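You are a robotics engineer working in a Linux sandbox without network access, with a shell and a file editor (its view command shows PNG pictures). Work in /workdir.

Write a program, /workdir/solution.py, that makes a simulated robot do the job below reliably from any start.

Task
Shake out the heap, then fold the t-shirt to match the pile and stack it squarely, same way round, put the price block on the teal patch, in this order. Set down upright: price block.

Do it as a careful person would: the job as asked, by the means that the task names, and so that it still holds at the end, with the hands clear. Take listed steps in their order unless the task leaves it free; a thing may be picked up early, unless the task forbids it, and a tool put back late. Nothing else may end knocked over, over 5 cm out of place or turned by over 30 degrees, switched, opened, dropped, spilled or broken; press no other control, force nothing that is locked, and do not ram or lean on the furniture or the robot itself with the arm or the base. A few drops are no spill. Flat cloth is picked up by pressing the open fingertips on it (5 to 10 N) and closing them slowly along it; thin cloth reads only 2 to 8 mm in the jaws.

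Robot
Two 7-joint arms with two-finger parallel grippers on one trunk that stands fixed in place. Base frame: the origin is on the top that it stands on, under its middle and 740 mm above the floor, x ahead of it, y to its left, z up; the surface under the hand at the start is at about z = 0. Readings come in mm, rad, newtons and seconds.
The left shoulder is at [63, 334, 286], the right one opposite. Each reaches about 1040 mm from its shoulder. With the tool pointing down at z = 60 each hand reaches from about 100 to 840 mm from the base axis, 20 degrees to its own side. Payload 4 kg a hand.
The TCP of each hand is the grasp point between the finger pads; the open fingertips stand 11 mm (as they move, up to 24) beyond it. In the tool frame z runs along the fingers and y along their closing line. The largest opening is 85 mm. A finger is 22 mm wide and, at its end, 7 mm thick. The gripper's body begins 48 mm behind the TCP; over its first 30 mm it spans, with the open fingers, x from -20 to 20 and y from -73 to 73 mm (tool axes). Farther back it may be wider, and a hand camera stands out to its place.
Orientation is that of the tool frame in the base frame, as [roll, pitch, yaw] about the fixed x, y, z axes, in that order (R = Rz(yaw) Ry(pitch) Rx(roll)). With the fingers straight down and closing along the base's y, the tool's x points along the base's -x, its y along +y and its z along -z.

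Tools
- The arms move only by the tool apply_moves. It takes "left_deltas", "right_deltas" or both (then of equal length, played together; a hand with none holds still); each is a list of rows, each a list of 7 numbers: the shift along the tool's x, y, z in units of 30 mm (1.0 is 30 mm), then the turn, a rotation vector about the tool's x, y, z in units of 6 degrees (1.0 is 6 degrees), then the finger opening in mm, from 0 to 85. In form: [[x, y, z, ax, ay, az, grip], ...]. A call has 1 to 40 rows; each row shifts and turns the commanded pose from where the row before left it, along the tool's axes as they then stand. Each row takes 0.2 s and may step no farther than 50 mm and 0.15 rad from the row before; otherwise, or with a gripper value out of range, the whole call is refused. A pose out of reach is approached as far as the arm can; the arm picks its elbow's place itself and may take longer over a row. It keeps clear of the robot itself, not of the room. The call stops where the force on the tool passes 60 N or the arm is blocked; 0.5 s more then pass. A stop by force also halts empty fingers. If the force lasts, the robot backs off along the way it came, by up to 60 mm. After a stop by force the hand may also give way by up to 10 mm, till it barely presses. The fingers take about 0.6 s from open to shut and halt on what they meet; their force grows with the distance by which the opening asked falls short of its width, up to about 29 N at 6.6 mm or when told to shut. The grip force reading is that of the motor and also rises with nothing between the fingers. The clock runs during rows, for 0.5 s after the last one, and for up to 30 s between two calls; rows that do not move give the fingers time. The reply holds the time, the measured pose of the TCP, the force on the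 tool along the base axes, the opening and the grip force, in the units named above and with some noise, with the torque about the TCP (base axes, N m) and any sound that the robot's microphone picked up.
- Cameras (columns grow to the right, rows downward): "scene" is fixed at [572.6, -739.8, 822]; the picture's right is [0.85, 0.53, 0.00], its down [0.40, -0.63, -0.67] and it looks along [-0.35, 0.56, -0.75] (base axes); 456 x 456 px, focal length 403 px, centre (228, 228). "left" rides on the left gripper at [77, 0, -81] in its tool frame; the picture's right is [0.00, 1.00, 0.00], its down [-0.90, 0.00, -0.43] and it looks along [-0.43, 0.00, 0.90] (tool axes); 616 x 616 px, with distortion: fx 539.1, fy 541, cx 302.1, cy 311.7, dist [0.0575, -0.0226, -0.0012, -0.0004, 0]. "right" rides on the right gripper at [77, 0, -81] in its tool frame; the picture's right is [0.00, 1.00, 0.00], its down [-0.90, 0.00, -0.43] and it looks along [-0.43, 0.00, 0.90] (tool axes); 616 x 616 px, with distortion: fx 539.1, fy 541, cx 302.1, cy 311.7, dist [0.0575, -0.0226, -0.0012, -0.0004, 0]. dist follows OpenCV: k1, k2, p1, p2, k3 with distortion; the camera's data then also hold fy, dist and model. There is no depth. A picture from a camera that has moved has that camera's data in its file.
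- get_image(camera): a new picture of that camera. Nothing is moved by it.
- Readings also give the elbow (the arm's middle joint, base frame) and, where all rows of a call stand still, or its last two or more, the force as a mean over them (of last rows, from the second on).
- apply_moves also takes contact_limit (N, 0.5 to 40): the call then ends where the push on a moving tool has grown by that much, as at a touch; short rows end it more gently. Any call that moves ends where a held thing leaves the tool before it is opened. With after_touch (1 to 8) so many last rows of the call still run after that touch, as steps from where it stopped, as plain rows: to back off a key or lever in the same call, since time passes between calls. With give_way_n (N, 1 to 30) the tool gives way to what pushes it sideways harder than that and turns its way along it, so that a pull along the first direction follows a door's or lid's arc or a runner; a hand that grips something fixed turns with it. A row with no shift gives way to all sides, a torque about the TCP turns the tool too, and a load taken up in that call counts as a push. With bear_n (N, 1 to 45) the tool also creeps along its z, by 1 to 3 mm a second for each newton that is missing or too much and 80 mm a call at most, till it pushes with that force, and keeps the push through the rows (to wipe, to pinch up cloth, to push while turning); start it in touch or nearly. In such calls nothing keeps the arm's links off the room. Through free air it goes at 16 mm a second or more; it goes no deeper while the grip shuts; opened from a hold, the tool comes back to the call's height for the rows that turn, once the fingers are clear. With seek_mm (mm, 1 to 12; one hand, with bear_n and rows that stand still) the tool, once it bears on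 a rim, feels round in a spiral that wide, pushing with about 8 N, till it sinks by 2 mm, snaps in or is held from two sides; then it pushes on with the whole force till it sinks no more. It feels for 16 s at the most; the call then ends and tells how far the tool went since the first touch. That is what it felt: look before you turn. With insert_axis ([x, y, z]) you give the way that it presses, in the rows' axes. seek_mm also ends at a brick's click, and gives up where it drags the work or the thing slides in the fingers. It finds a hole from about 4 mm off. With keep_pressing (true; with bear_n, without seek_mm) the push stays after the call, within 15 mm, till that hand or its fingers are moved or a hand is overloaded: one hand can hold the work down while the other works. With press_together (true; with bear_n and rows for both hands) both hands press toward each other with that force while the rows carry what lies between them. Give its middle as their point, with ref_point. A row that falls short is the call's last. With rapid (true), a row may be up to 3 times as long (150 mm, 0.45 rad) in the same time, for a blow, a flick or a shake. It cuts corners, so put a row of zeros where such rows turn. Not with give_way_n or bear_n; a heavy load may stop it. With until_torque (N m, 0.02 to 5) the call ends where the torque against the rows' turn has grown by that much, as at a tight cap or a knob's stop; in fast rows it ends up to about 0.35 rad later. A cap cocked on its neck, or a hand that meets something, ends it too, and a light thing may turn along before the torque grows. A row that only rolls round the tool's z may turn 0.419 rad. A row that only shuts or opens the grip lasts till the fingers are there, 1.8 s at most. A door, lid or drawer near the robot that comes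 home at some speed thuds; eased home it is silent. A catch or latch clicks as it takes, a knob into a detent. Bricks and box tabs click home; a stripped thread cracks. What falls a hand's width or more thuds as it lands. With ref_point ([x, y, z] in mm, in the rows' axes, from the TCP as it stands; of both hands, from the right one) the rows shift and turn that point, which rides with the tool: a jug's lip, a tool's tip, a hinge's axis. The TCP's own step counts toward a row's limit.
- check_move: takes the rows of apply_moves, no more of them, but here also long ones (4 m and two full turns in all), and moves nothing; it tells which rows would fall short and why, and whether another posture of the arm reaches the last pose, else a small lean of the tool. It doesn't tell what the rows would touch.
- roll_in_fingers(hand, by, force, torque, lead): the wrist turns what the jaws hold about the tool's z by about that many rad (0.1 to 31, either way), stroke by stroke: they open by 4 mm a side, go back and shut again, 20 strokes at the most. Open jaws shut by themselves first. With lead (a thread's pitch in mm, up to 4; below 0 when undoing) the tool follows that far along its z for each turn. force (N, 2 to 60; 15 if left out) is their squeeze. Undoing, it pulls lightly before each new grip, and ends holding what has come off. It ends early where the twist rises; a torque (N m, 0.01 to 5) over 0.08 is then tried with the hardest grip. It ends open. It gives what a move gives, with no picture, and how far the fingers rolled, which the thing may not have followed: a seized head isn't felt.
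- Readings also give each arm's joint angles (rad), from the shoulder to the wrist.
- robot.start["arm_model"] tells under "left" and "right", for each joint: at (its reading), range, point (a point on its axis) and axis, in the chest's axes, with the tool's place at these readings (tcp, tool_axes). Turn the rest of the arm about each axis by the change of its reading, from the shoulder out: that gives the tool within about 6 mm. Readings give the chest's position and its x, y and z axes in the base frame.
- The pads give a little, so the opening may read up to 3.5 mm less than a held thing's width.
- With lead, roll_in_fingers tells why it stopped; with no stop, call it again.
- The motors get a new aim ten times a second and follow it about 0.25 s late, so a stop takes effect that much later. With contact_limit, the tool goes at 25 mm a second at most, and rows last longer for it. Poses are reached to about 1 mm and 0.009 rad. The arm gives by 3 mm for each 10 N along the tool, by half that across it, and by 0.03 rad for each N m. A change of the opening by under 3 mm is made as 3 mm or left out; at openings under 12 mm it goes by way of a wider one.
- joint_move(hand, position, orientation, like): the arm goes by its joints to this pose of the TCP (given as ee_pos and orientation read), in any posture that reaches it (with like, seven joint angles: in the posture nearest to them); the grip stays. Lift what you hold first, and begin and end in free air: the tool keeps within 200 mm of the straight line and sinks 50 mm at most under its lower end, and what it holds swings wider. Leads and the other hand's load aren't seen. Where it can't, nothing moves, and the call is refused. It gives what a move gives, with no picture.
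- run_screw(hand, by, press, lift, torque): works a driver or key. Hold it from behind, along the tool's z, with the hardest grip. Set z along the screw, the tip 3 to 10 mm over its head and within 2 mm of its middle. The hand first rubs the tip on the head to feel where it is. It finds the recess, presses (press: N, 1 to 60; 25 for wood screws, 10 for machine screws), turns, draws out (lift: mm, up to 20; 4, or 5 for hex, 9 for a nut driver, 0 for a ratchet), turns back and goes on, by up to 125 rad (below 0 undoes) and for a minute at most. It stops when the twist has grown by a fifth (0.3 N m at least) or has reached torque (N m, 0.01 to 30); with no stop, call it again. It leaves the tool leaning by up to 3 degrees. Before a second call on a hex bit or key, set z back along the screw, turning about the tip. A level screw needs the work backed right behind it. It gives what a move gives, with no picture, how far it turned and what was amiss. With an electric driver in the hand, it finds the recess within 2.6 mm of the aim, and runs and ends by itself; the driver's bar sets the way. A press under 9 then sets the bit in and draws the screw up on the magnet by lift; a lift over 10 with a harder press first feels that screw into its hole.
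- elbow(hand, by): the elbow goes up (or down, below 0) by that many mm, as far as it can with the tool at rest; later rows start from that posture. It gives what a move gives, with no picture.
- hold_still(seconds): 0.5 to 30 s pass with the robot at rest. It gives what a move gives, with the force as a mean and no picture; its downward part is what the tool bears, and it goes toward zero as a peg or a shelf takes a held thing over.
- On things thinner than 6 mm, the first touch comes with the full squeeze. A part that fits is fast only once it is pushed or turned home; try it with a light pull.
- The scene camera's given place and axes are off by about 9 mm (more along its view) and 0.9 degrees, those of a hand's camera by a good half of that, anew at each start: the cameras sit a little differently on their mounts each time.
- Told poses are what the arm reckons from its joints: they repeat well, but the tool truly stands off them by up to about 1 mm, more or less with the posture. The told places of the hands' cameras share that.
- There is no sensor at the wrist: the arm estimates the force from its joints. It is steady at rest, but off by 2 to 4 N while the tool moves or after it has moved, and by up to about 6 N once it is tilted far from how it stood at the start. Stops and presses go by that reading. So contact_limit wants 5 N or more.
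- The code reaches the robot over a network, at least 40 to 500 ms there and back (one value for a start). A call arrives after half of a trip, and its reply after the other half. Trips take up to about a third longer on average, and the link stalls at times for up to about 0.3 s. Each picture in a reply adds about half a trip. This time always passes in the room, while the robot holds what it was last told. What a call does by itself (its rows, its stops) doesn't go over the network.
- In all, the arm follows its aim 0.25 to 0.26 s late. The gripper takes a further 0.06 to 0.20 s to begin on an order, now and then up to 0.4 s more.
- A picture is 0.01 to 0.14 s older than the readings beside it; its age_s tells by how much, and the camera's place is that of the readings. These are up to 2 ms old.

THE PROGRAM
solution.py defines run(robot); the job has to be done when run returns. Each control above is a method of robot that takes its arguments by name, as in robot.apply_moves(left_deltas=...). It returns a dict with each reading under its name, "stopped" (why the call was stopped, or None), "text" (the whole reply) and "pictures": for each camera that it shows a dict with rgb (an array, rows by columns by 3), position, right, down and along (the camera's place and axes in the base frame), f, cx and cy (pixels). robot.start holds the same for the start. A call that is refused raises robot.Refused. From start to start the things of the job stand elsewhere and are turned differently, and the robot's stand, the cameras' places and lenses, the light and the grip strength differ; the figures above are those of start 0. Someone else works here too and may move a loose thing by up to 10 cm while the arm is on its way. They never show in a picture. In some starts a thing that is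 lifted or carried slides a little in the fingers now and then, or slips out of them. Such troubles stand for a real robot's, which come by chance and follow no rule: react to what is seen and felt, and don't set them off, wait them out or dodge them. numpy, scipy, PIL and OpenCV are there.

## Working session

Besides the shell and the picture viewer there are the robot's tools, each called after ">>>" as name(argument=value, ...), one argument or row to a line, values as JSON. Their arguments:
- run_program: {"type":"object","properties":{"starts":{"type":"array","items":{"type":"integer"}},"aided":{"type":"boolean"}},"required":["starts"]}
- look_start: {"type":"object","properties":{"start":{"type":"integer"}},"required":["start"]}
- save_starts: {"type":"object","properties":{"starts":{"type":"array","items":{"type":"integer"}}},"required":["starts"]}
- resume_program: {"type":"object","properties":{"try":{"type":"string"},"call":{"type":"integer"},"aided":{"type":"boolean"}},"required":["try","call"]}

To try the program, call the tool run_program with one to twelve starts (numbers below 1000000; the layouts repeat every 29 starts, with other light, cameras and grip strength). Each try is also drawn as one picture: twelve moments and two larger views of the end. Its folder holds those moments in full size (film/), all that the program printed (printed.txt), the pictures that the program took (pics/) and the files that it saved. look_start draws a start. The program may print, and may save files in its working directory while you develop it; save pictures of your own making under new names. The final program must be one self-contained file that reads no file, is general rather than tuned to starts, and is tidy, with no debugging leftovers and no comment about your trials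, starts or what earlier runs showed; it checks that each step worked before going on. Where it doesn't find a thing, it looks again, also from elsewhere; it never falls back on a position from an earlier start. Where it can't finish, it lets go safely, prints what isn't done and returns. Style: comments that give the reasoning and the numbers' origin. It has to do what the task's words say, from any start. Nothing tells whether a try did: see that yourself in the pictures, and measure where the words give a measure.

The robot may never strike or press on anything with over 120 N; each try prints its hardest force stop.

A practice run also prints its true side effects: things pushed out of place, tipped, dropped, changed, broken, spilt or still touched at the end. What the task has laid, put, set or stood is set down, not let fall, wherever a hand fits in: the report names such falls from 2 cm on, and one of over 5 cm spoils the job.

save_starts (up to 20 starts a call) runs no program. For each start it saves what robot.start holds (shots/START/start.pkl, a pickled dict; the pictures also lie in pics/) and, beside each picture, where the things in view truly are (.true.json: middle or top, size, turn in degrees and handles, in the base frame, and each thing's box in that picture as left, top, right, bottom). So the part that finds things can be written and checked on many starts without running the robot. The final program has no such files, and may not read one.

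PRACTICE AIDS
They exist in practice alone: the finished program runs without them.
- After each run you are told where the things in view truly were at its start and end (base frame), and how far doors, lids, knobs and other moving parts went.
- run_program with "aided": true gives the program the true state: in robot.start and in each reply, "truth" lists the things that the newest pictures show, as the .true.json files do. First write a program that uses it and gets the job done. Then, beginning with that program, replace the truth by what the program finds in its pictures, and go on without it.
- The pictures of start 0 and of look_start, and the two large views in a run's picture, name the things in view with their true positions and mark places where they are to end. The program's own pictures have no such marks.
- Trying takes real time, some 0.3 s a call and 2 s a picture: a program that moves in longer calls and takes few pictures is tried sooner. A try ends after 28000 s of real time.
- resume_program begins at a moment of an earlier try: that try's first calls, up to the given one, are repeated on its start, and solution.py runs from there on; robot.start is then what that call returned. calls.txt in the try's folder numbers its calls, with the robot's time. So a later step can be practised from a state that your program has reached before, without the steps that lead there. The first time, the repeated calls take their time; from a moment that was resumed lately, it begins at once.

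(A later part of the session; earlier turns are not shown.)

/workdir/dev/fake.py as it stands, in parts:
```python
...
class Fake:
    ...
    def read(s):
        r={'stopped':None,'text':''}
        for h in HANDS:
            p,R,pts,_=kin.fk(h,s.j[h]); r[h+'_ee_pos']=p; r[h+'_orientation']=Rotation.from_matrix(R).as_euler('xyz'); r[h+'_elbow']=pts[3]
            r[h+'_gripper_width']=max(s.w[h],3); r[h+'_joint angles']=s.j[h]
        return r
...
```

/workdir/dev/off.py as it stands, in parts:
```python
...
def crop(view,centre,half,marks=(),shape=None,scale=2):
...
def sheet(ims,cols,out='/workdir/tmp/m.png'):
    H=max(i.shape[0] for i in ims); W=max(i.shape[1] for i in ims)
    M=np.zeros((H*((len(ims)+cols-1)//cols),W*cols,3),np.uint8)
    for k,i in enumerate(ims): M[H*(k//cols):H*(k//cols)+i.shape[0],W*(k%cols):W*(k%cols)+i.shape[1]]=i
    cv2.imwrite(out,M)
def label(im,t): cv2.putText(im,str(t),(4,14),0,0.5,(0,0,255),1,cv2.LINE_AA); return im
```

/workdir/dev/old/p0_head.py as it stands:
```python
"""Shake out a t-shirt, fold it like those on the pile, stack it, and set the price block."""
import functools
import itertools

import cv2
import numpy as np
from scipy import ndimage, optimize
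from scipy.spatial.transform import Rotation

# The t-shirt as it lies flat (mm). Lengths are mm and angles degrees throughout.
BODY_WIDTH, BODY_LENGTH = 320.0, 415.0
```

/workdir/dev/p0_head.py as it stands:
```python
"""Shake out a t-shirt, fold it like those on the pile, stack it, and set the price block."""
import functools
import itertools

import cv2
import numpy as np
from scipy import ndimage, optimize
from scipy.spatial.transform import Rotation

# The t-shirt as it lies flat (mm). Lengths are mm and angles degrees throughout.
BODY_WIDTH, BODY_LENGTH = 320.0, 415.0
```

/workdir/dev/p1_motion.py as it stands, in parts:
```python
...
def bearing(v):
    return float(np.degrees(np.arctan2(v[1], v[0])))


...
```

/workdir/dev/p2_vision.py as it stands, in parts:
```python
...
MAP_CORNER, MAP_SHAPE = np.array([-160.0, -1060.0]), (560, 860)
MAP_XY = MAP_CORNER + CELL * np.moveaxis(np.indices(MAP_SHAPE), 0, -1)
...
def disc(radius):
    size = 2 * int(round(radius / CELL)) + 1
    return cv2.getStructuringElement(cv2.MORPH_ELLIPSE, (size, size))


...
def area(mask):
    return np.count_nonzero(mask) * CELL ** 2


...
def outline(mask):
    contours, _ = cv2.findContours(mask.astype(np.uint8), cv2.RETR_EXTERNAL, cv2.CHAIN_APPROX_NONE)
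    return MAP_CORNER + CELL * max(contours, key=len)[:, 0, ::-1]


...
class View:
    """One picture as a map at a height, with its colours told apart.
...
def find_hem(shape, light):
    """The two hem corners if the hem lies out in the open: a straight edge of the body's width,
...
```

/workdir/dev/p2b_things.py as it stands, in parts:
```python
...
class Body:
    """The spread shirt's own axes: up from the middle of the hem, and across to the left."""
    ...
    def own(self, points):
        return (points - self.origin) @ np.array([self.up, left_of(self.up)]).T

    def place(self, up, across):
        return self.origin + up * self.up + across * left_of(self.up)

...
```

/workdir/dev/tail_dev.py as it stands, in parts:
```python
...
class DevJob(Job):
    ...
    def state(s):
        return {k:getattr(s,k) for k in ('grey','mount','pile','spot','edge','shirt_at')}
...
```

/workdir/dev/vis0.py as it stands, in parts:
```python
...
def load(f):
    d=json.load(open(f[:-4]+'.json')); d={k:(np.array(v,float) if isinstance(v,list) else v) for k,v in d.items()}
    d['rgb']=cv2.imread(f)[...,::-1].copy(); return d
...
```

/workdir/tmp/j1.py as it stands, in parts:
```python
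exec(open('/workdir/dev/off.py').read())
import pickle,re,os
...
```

View /workdir/tmp/m.png

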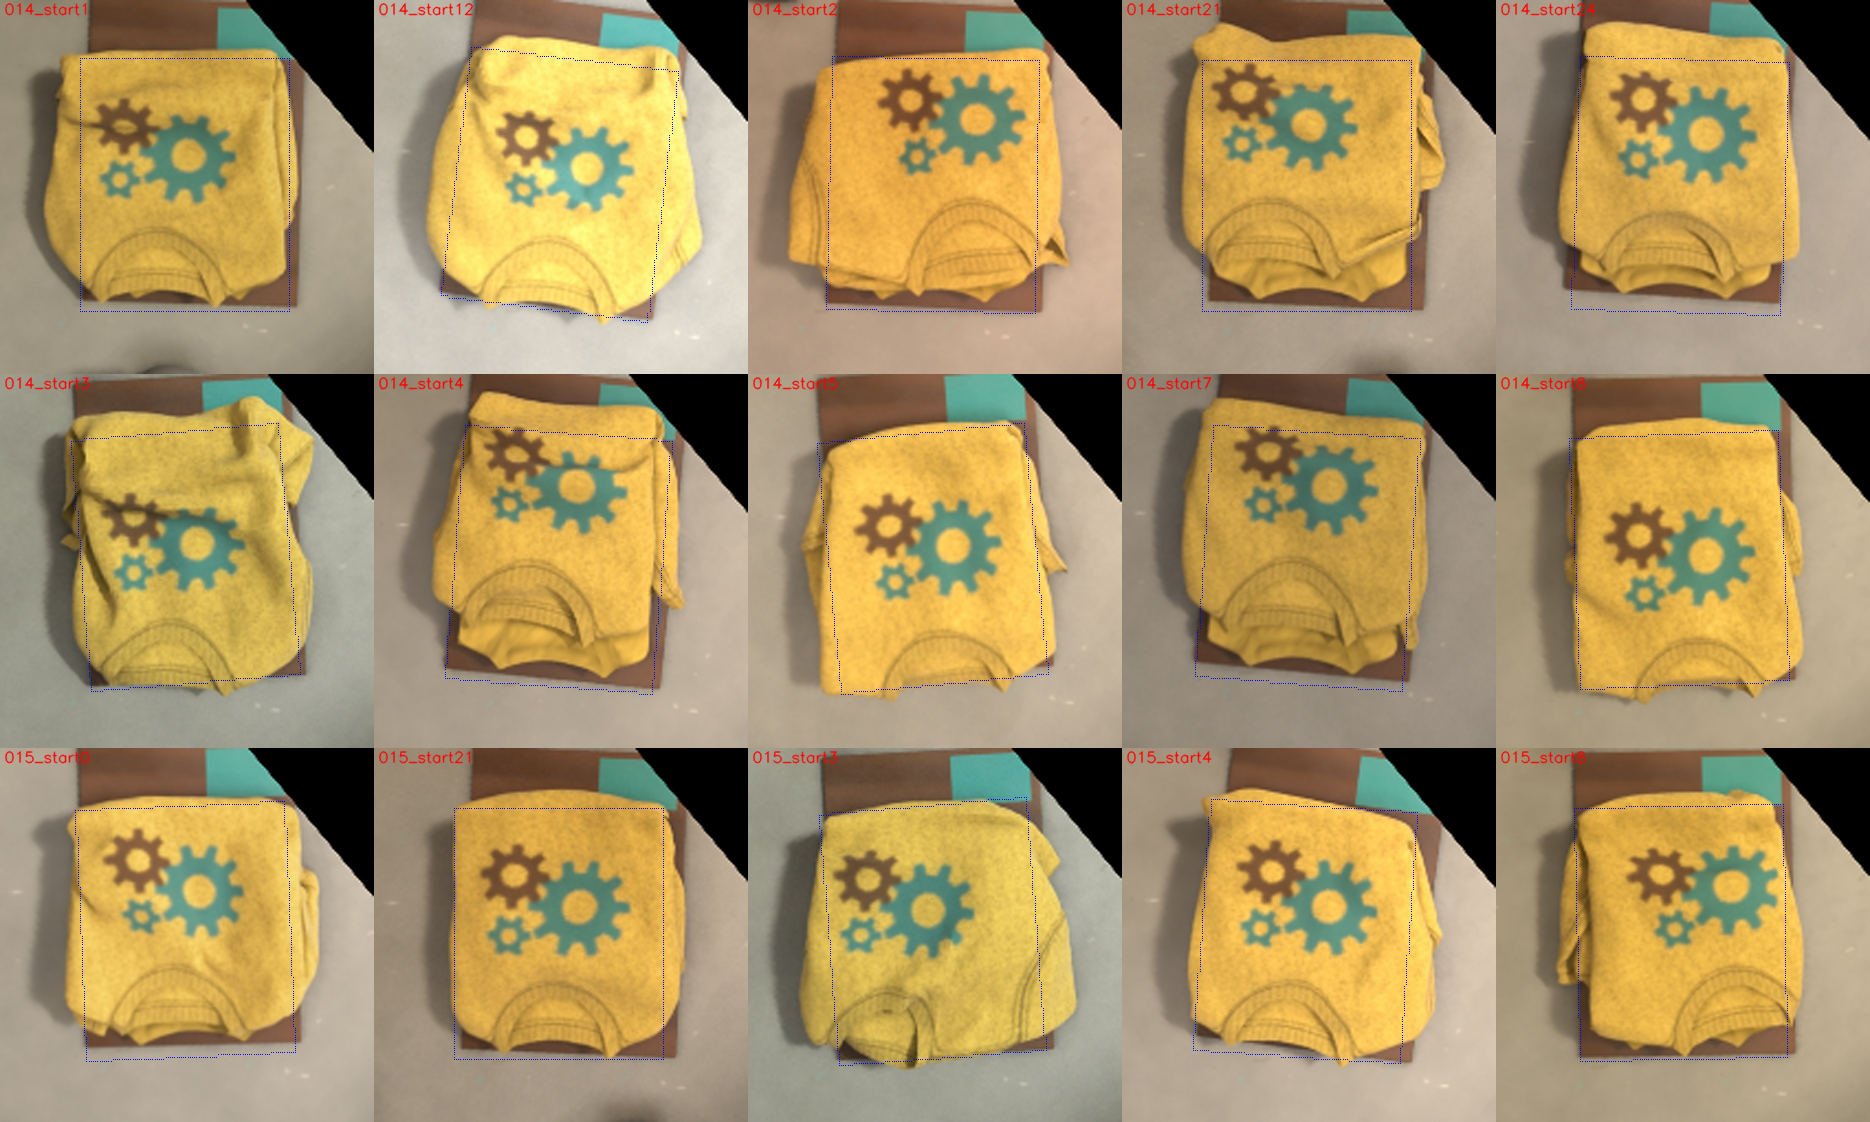

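```bash
cd /workdir; for s in 0 1 2 3 4 7 8 12 21 24; do echo "-- $s $(head -c 0 /dev/null)"; awk '/fold|turn_over/{f=1} f&&/neck/{print; n++} n==3{exit}' runs/015_start$s/log.txt | cut -c1-130; done 2>/dev/null | head -50; grep -B2 -A22 "== v07" runs/015_start3/log.txt | cut -c1-200 | tail -24; python3 - <<'E'
import pickle,json,numpy as np
for s in (0,1,2,3,4,5,7,8,11,12,21,24):
    st=pickle.load(open(f'/workdir/runs/015_start{s}/state.pkl','rb'))
    T=json.load(open(f'/workdir/shots/{s}/pics/000_scene.true.json'))['things']
    P=sorted([t for t in T if 'folded' in t['name']],key=lambda t:-t['centre'][2])
    print(s,np.round(st['pile'][0]-P[0]['centre'][:2],1),round(np.degrees(np.arctan2(*st['pile'][1][::-1]))-P[0]['yaw']+90,1),'lower',[np.array(p['centre'][:2])-P[0]['centre'][:2] for p in P[1:]],P[0]['foot_top_z'],st['spot'],st['edge'],P[0]['centre'])
E
```

```text
-- 0 
-- 1 
-- 2 
-- 3 
-- 4 
-- 7 
-- 8 
-- 12 
-- 21 
-- 24 
       [[217, -571, 2], [226, -254, 11], [554, -165, 5], [557, -655, 7]] neck [641, -409, -10] open 1.0 top 16.0
   == v07 area 148884 at [433, -413] whole True
   == pinch {'right': ([543, -173], [89])}
#82 [1576s t=240.0] call<travel 10   L[429, 359, 330, 154, -6, 0] f[-1, 0, -2] w=36.3 e687 R[544, -172, 125, 180, 0, 0] f[-1, 0, 0] w=35.6 e612
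#83 [1583s t=241.9] call<pinch 5   R[542, -173, 28, 180, 0, 0] f[-1, -2, 1] w=35.6 e567
#84 [1628s t=245.2] call<pinch 5 {'bear_n': 7.0}  R[543, -174, 26, 180, 0, 0] f[0, -3, 7] w=2.4 e566
#85 [1687s t=251.1] call<release 24   R[538, -502, 32, 180, 0, 0] f[-1, -1, 0] w=14.3 e568
#86 [1700s t=253.4] call<release 4   R[538, -502, 132, 180, 0, 0] f[-1, -1, 0] w=14.3 e612
   == pinch {'right': ([542, -653], [-91])}
#87 [1703s t=255.7] call<travel 4   L[429, 359, 330, 155, -6, 0] f[0, 2, -2] w=36.3 e689 R[542, -653, 126, 180, 0, 0] f[-1, 1, 1] w=36.3 e569
#88 [1705s t=257.1] call<raise_elbows elbow {'hand': 'right', 'by': 10.823556519579995}  L[429, 359, 330, 155, -5, 0] f[0, 2, -2] w=36.3 e689 R[543, -653, 126, 180, 0, 0] f[-1, 0, 1] w=36.3 e575
#89 [1718s t=259.6] call<pinch 5   R[541, -654, 28, 180, 0, 0] f[-1, 0, 0] w=36.3 e532
#90 [1801s t=266.9] call<pinch 5 {'bear_n': 7.0}  R[542, -654, 26, 180, 0, 0] f[-2, 1, 7] w=3.3 e531
#91 [1863s t=272.8] call<release 24   R[544, -325, 44, 180, 0, 0] f[-1, -1, 0] w=13.6 e593
#92 [1872s t=275.1] call<release 4   R[545, -325, 143, 180, 0, 0] f[0, -2, 0] w=13.6 e635
#93 [1877s t=277.9] call<travel 10   L[429, 359, 330, 154, -6, 0] f[-1, 2, -3] w=85.1 e688 R[470, -382, 567, 165, 12, -6] f[-1, 0, 0] w=85.1 e698
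#94 [1879s t=None] call<snap get_image {'camera': 'right'} 
       [[270, -557, 2], [281, -273, 11], [548, -475, 17], [564, -342, 22]] neck [641, -412, -16] open 0.51 top 30.0
   == v08 area 75168 at [437, -415] whole True
   == pinch {'right': ([298, -287], [89])}
#95 [1885s t=281.8] call<travel 11   L[429, 359, 330, 154, -6, 0] f[-1, 1, -1] w=35.6 e688 R[299, -288, 125, 180, -4, 0] f[-1, 0, -1] w=35.6 e695
#96 [1900s t=284.3] call<pinch 5   R[300, -286, 30, 180, -4, 0] f[-2, -2, -1] w=35.6 e648
#97 [1971s t=291.4] call<pinch 5 {'bear_n': 7.0}  R[301, -287, 26, 180, -4, 0] f[-2, -3, 8] w=3.5 e644
#98 [2002s t=295.2] call<release 12   R[298, -384, 137, 180, -6, 0] f[-1, -2, 0] w=36.7 e696
0 [ 3.9 -1.9] 0.5 lower [array([-8., -3.])] [27.0, 48.0] [ 216. -264.] 624.0 [344.0, 122.0, 37.0]
1 [ 3. -1.] 1.0 lower [array([-7.,  0.])] [27.0, 48.0] [ 136. -408.] 522.0 [240.0, -24.0, 37.0]
2 [2. 1.] 2.0 lower [array([-7.,  1.])] [27.0, 48.0] [ 216. -416.] 624.0 [342.0, -28.0, 37.0]
3 [ 2.4 -1.8] 0.5 lower [array([-9., -3.])] [27.0, 48.0] [ 216. -396.] 622.0 [341.0, -10.0, 37.0]
4 [ 3.8 -0.1] 1.1 lower [array([-6.,  4.])] [27.0, 48.0] [ 188. -360.] 600.0 [344.0, 36.0, 37.0]
5 [ 3.1 -3.1] -0.0 lower [array([-9., -4.])] [27.0, 48.0] [ 216. -252.] 624.0 [342.0, 140.0, 37.0]
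7 [ 1.2 -0.6] 1.2 lower [array([-7.,  4.])] [27.0, 48.0] [ 180. -272.] 590.0 [340.0, 123.0, 37.0]
8 [ 2.7 -2.3] -0.8 lower [array([-8., -2.])] [27.0, 48.0] [ 220. -380.] 624.0 [350.0, 3.0, 37.0]
11 [ 3.8 -2.4] 1.2 lower [array([-7., -1.])] [27.0, 48.0] [ 216. -240.] 624.0 [341.0, 142.0, 37.0]
12 [ 2.  -1.1] 1.0 lower [array([-7.,  6.])] [27.0, 48.0] [ 172. -460.] 588.0 [343.0, -59.0, 37.0]
21 [ 5. -3.] 2.0 lower [array([-6.,  1.])] [27.0, 48.0] [ 136. -324.] 524.0 [247.0, 64.0, 37.0]
24 [ 5.6 -2.3] 0.5 lower [array([-7.,  2.])] [27.0, 48.0] [ 204. -144.] 616.0 [344.0, 247.0, 37.0]
```

```bash
cd /workdir; for d in runs/014_start{1,2,3,4,5,7,8,12,21,24} runs/015_start{0,3,4,8,21}; do echo $d $(grep bear_n $d/log.txt | tail -8 | sed -E 's/.*bear_n.: 7.0\}//; s/[LR]\[[^]]*\] f\[[^]]*\] //g; s/ e[0-9]+//g; s/w=//g' | tr '\n' '|'); done; grep -A14 "== v10" runs/015_start21/log.txt | cut -c1-220 | head -16;  grep -A14 "== v10" runs/015_start3/log.txt | cut -c1-220 | head -12
```

```text
runs/014_start1 4.3 3.6| 4.3 4.3| 4.3 4.0| 4.0 4.0| 4.0| 3.6| 4.0 2.9| 6.8 7.9|
runs/014_start2 4.0| 5.0 5.9| 4.3 5.3| 2.6| 3.6| 6.3 5.9| 4.3 8.2|
runs/014_start3 4.8| 5.9 5.3| 5.3 4.0| 4.4| 4.4| 5.3 2.9| 7.3 3.5|
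runs/014_start4 4.4| 4.0 4.0| 4.0 4.4| 3.2| 3.6| 4.0 2.4| 8.0 8.4|
runs/014_start5 3.1| 4.3 4.0| 4.3 4.0| 5.5 4.3| 4.0| 3.1| 4.0 2.9| 4.0 6.8|
runs/014_start7 4.3 3.6| 4.0 3.6| 3.3| 2.3| 4.3| 2.0| 4.3 5.0| 7.6 6.9|
runs/014_start8 4.8| 4.8 4.0| 4.0 3.6| 4.8 5.2| 5.2| 4.8| 2.4 4.8| 7.6 6.8|
runs/014_start12 4.5 3.6| 4.5 3.9| 2.7| 2.7| 2.1| 1.5| 3.9 3.9| 4.8 3.6|
runs/014_start21 4.8 4.1| 3.1 3.1| 4.4| 2.0| 6.1| 4.1| 4.4 4.8| 8.5 8.2|
runs/014_start24 3.5| 3.5 3.2| 3.5 3.5| 3.2| 3.2| 2.9 3.5| 7.5 6.4|
runs/015_start0 3.8 3.2| 3.8| 3.2| 3.5| 2.6| 4.5 3.8| 8.0 5.1| 6.7 4.5|
runs/015_start3 4.8 5.3| 2.4| 3.3| 3.5| 2.0| 4.0 5.5| 6.8 4.8| 8.4 5.5|
runs/015_start4 3.6 3.2| 0.8| 3.2| 4.4| 1.6| 4.8 3.6| 8.0 4.8| 6.4 6.8|
runs/015_start8 4.8 5.6| 3.2| 4.4| 2.0| 2.0| 6.0 2.8| 8.0 7.6| 7.2 7.2|
runs/015_start21 3.7 4.1| 4.1| 2.4| 4.1| 4.4| 4.4 4.8| 8.5 7.1| 8.8 10.5|
   == v10 area 32880 at [494, -317] whole True
   == pinch {'left': ([416, -237], [0]), 'right': ([414, -391], [0])}
#115 [2164s t=349.6] call<travel 13   L[417, -234, 138, 92, 0, -4] f[-1, -1, -4] w=59.8 e525 R[413, -395, 141, 92, 0, 8] f[2, 0, 0] w=59.8 e676
#116 [2178s t=352.2] call<pinch 5   L[416, -235, 43, 92, 0, -4] f[0, -1, -1] w=59.8 e492 R[415, -395, 43, 92, 0, 8] f[1, 0, 1] w=59.8 e632
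#117 [2333s t=361.6] call<pinch 7 {'bear_n': 7.0}  L[417, -237, 31, 92, 0, -5] f[-1, 0, 8] w=8.5 e485 R[416, -393, 32, 92, 0, 8] f[5, 1, 7] w=7.1 e626
#118 [2446s t=370.0] call<lay_on_pile 36   L[135, 140, 331, 93, -54, -12] f[-3, -2, -1] w=7.1 e694 R[128, -14, 336, 93, -24, -6] f[4, 1, -1] w=6.5 e695
#119 [2450s t=None] call<scene get_image {'camera': 'scene'} 
       [[139, -33, 133], [103, 130, 128], [103, 50, 181], [111, 56, 163]] neck [82, 72, 116] open 0.12 top 333.0
#120 [2525s t=376.9] call<release 25   L[356, 143, 193, 92, -6, -12] f[1, 0, -1] w=35.7 e692 R[355, -16, 191, 92, 0, 0] f[3, 0, 0] w=36.4 e672
#121 [2532s t=381.8] call<travel 14   L[266, 1, 440, 130, 3, 3] f[0, 0, -1] w=85.3 e698 R[365, -654, 330, 150, 0, 0] f[1, -1, -1] w=85.3 e684
#122 [2534s t=None] call<snap get_image {'camera': 'left'} 
       [[207, -47, 29], [216, 144, 56], [221, 54, 70], [204, 57, 58]] neck [150, 68, 49] open 0.31 top 87.0
#123 [2547s t=391.3] call<travel 35   L[430, 329, 331, 150, -6, 0] f[0, 0, -1] w=85.3 e694 R[200, 66, 440, 165, 15, -3] f[1, 1, 0] w=85.3 e681
#124 [2549s t=392.8] call<raise_elbows elbow {'hand': 'right', 'by': 11.269330247917026}  L[430, 329, 331, 150, -6, 0] f[0, 0, -1] w=85.3 e694 R[200, 66, 440, 165, 15, -3] f[1, 2, -2] w=85.3 e688
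#125 [2551s t=None] call<snap get_image {'camera': 'right'} 
   == v10 area 33564 at [554, -415] whole True
   == pinch {'left': ([480, -343], [-1]), 'right': ([468, -487], [-1])}
#112 [2278s t=343.9] call<travel 16   L[480, -335, 143, 100, 6, -18] f[-1, 2, 0] w=50.4 e470 R[469, -486, 140, 92, 0, 0] f[0, -2, 0] w=50.4 e655
#113 [2293s t=346.3] call<pinch 5   L[479, -338, 42, 100, 3, -16] f[-1, 3, -1] w=50.4 e406 R[468, -486, 43, 92, 0, 0] f[0, -1, 1] w=50.4 e612
#114 [2482s t=356.9] call<pinch 6 {'bear_n': 7.0}  L[482, -344, 32, 100, 3, -16] f[-2, 2, 6] w=6.8 e394 R[467, -486, 32, 92, 0, 0] f[-2, 0, 7] w=4.8 e608
#115 [2556s t=364.2] call<lay_on_pile 32   L[205, 43, 336, 86, 0, 19] f[3, -2, 0] w=5.9 e693 R[231, -101, 336, 128, -36, 6] f[0, 2, -3] w=2.0 e691
#116 [2559s t=None] call<scene get_image {'camera': 'scene'} 
       [[267, -99, 122], [238, 91, 127], [220, -19, 148], [232, -116, 107]] neck [199, 50, 100] open 0.15 top 332.0
#117 [2626s t=371.8] call<release 25   L[439, 71, 191, 111, 0, 0] f[0, 0, -2] w=36.1 e658 R[453, -84, 191, 103, -6, 12] f[0, -2, -1] w=35.6 e658
#118 [2631s t=376.3] call<travel 14   L[335, -11, 445, 130, 6, -6] f[0, 2, -2] w=85.1 e698 R[446, -725, 329, 150, 0, 0] f[-2, -1, -1] w=85.1 e633
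#119 [2633s t=None] call<snap get_image {'camera': 'left'} 
       [[310, -93, 51], [283, 83, 43], [298, -21, 58], [270, -111, 16]] neck [226, 50, 46] open 0.37 top 80.0
```

```bash
cd /workdir; cat > tmp/c1.py <<'E'
exec(open('/workdir/dev/off.py').read())
import pickle,re,os
def I(v): return [int(round(float(x))) for x in v]
def creases(view,region,depth=0.14):
    dips=cv2.morphologyEx(cv2.GaussianBlur(view.light,(0,0),1),cv2.MORPH_BLACKHAT,disc(14))
    return region&(dips>depth)
ims=[]
for f in sorted(glob.glob('/workdir/runs/01[345]_start*/v*.pkl')):
    t=pickle.load(open(f,'rb')); sh=np.unpackbits(t[2])[:MAP_SHAPE[0]*MAP_SHAPE[1]].reshape(MAP_SHAPE)>0
    if area(sh)<120000: continue
    v=View(t[0],t[1]); hem=find_hem(sh,v.light)
    if hem is None: continue
    b=Body(sh,*hem)
    if b.up[0]<0.95 or b.length<390 or area(sh&v.teal)>600: continue
    up,ac=np.moveaxis(b.own(MAP_XY),-1,0); reg=sh&(up>40)&(up<385)&(np.abs(ac)<105)
    c=creases(v,reg); name=f.split('/')[-2].replace('_start','/')+'/'+f[-6:-4]
    o=b.own(outline(sh))
    ims.append((area(c),name,I([b.width,b.length,area(sh)/1000,o[:,1].max(),o[:,1].min(),bearing(b.up)]),crop(v,b.place(215,0),270,scale=0.8)))
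ims.sort(key=lambda t:-t[0]); print(len(ims))
out=[]
for a,n,m,im in ims[:54]:
    im=label(im,f'{n} {a:.0f}'); cv2.putText(im,' '.join(map(str,m)),(2,210),0,0.4,(255,0,0),1,cv2.LINE_AA); out.append(im)
sheet(out,9)
E
python3 tmp/c1.py
```

```text
64
```

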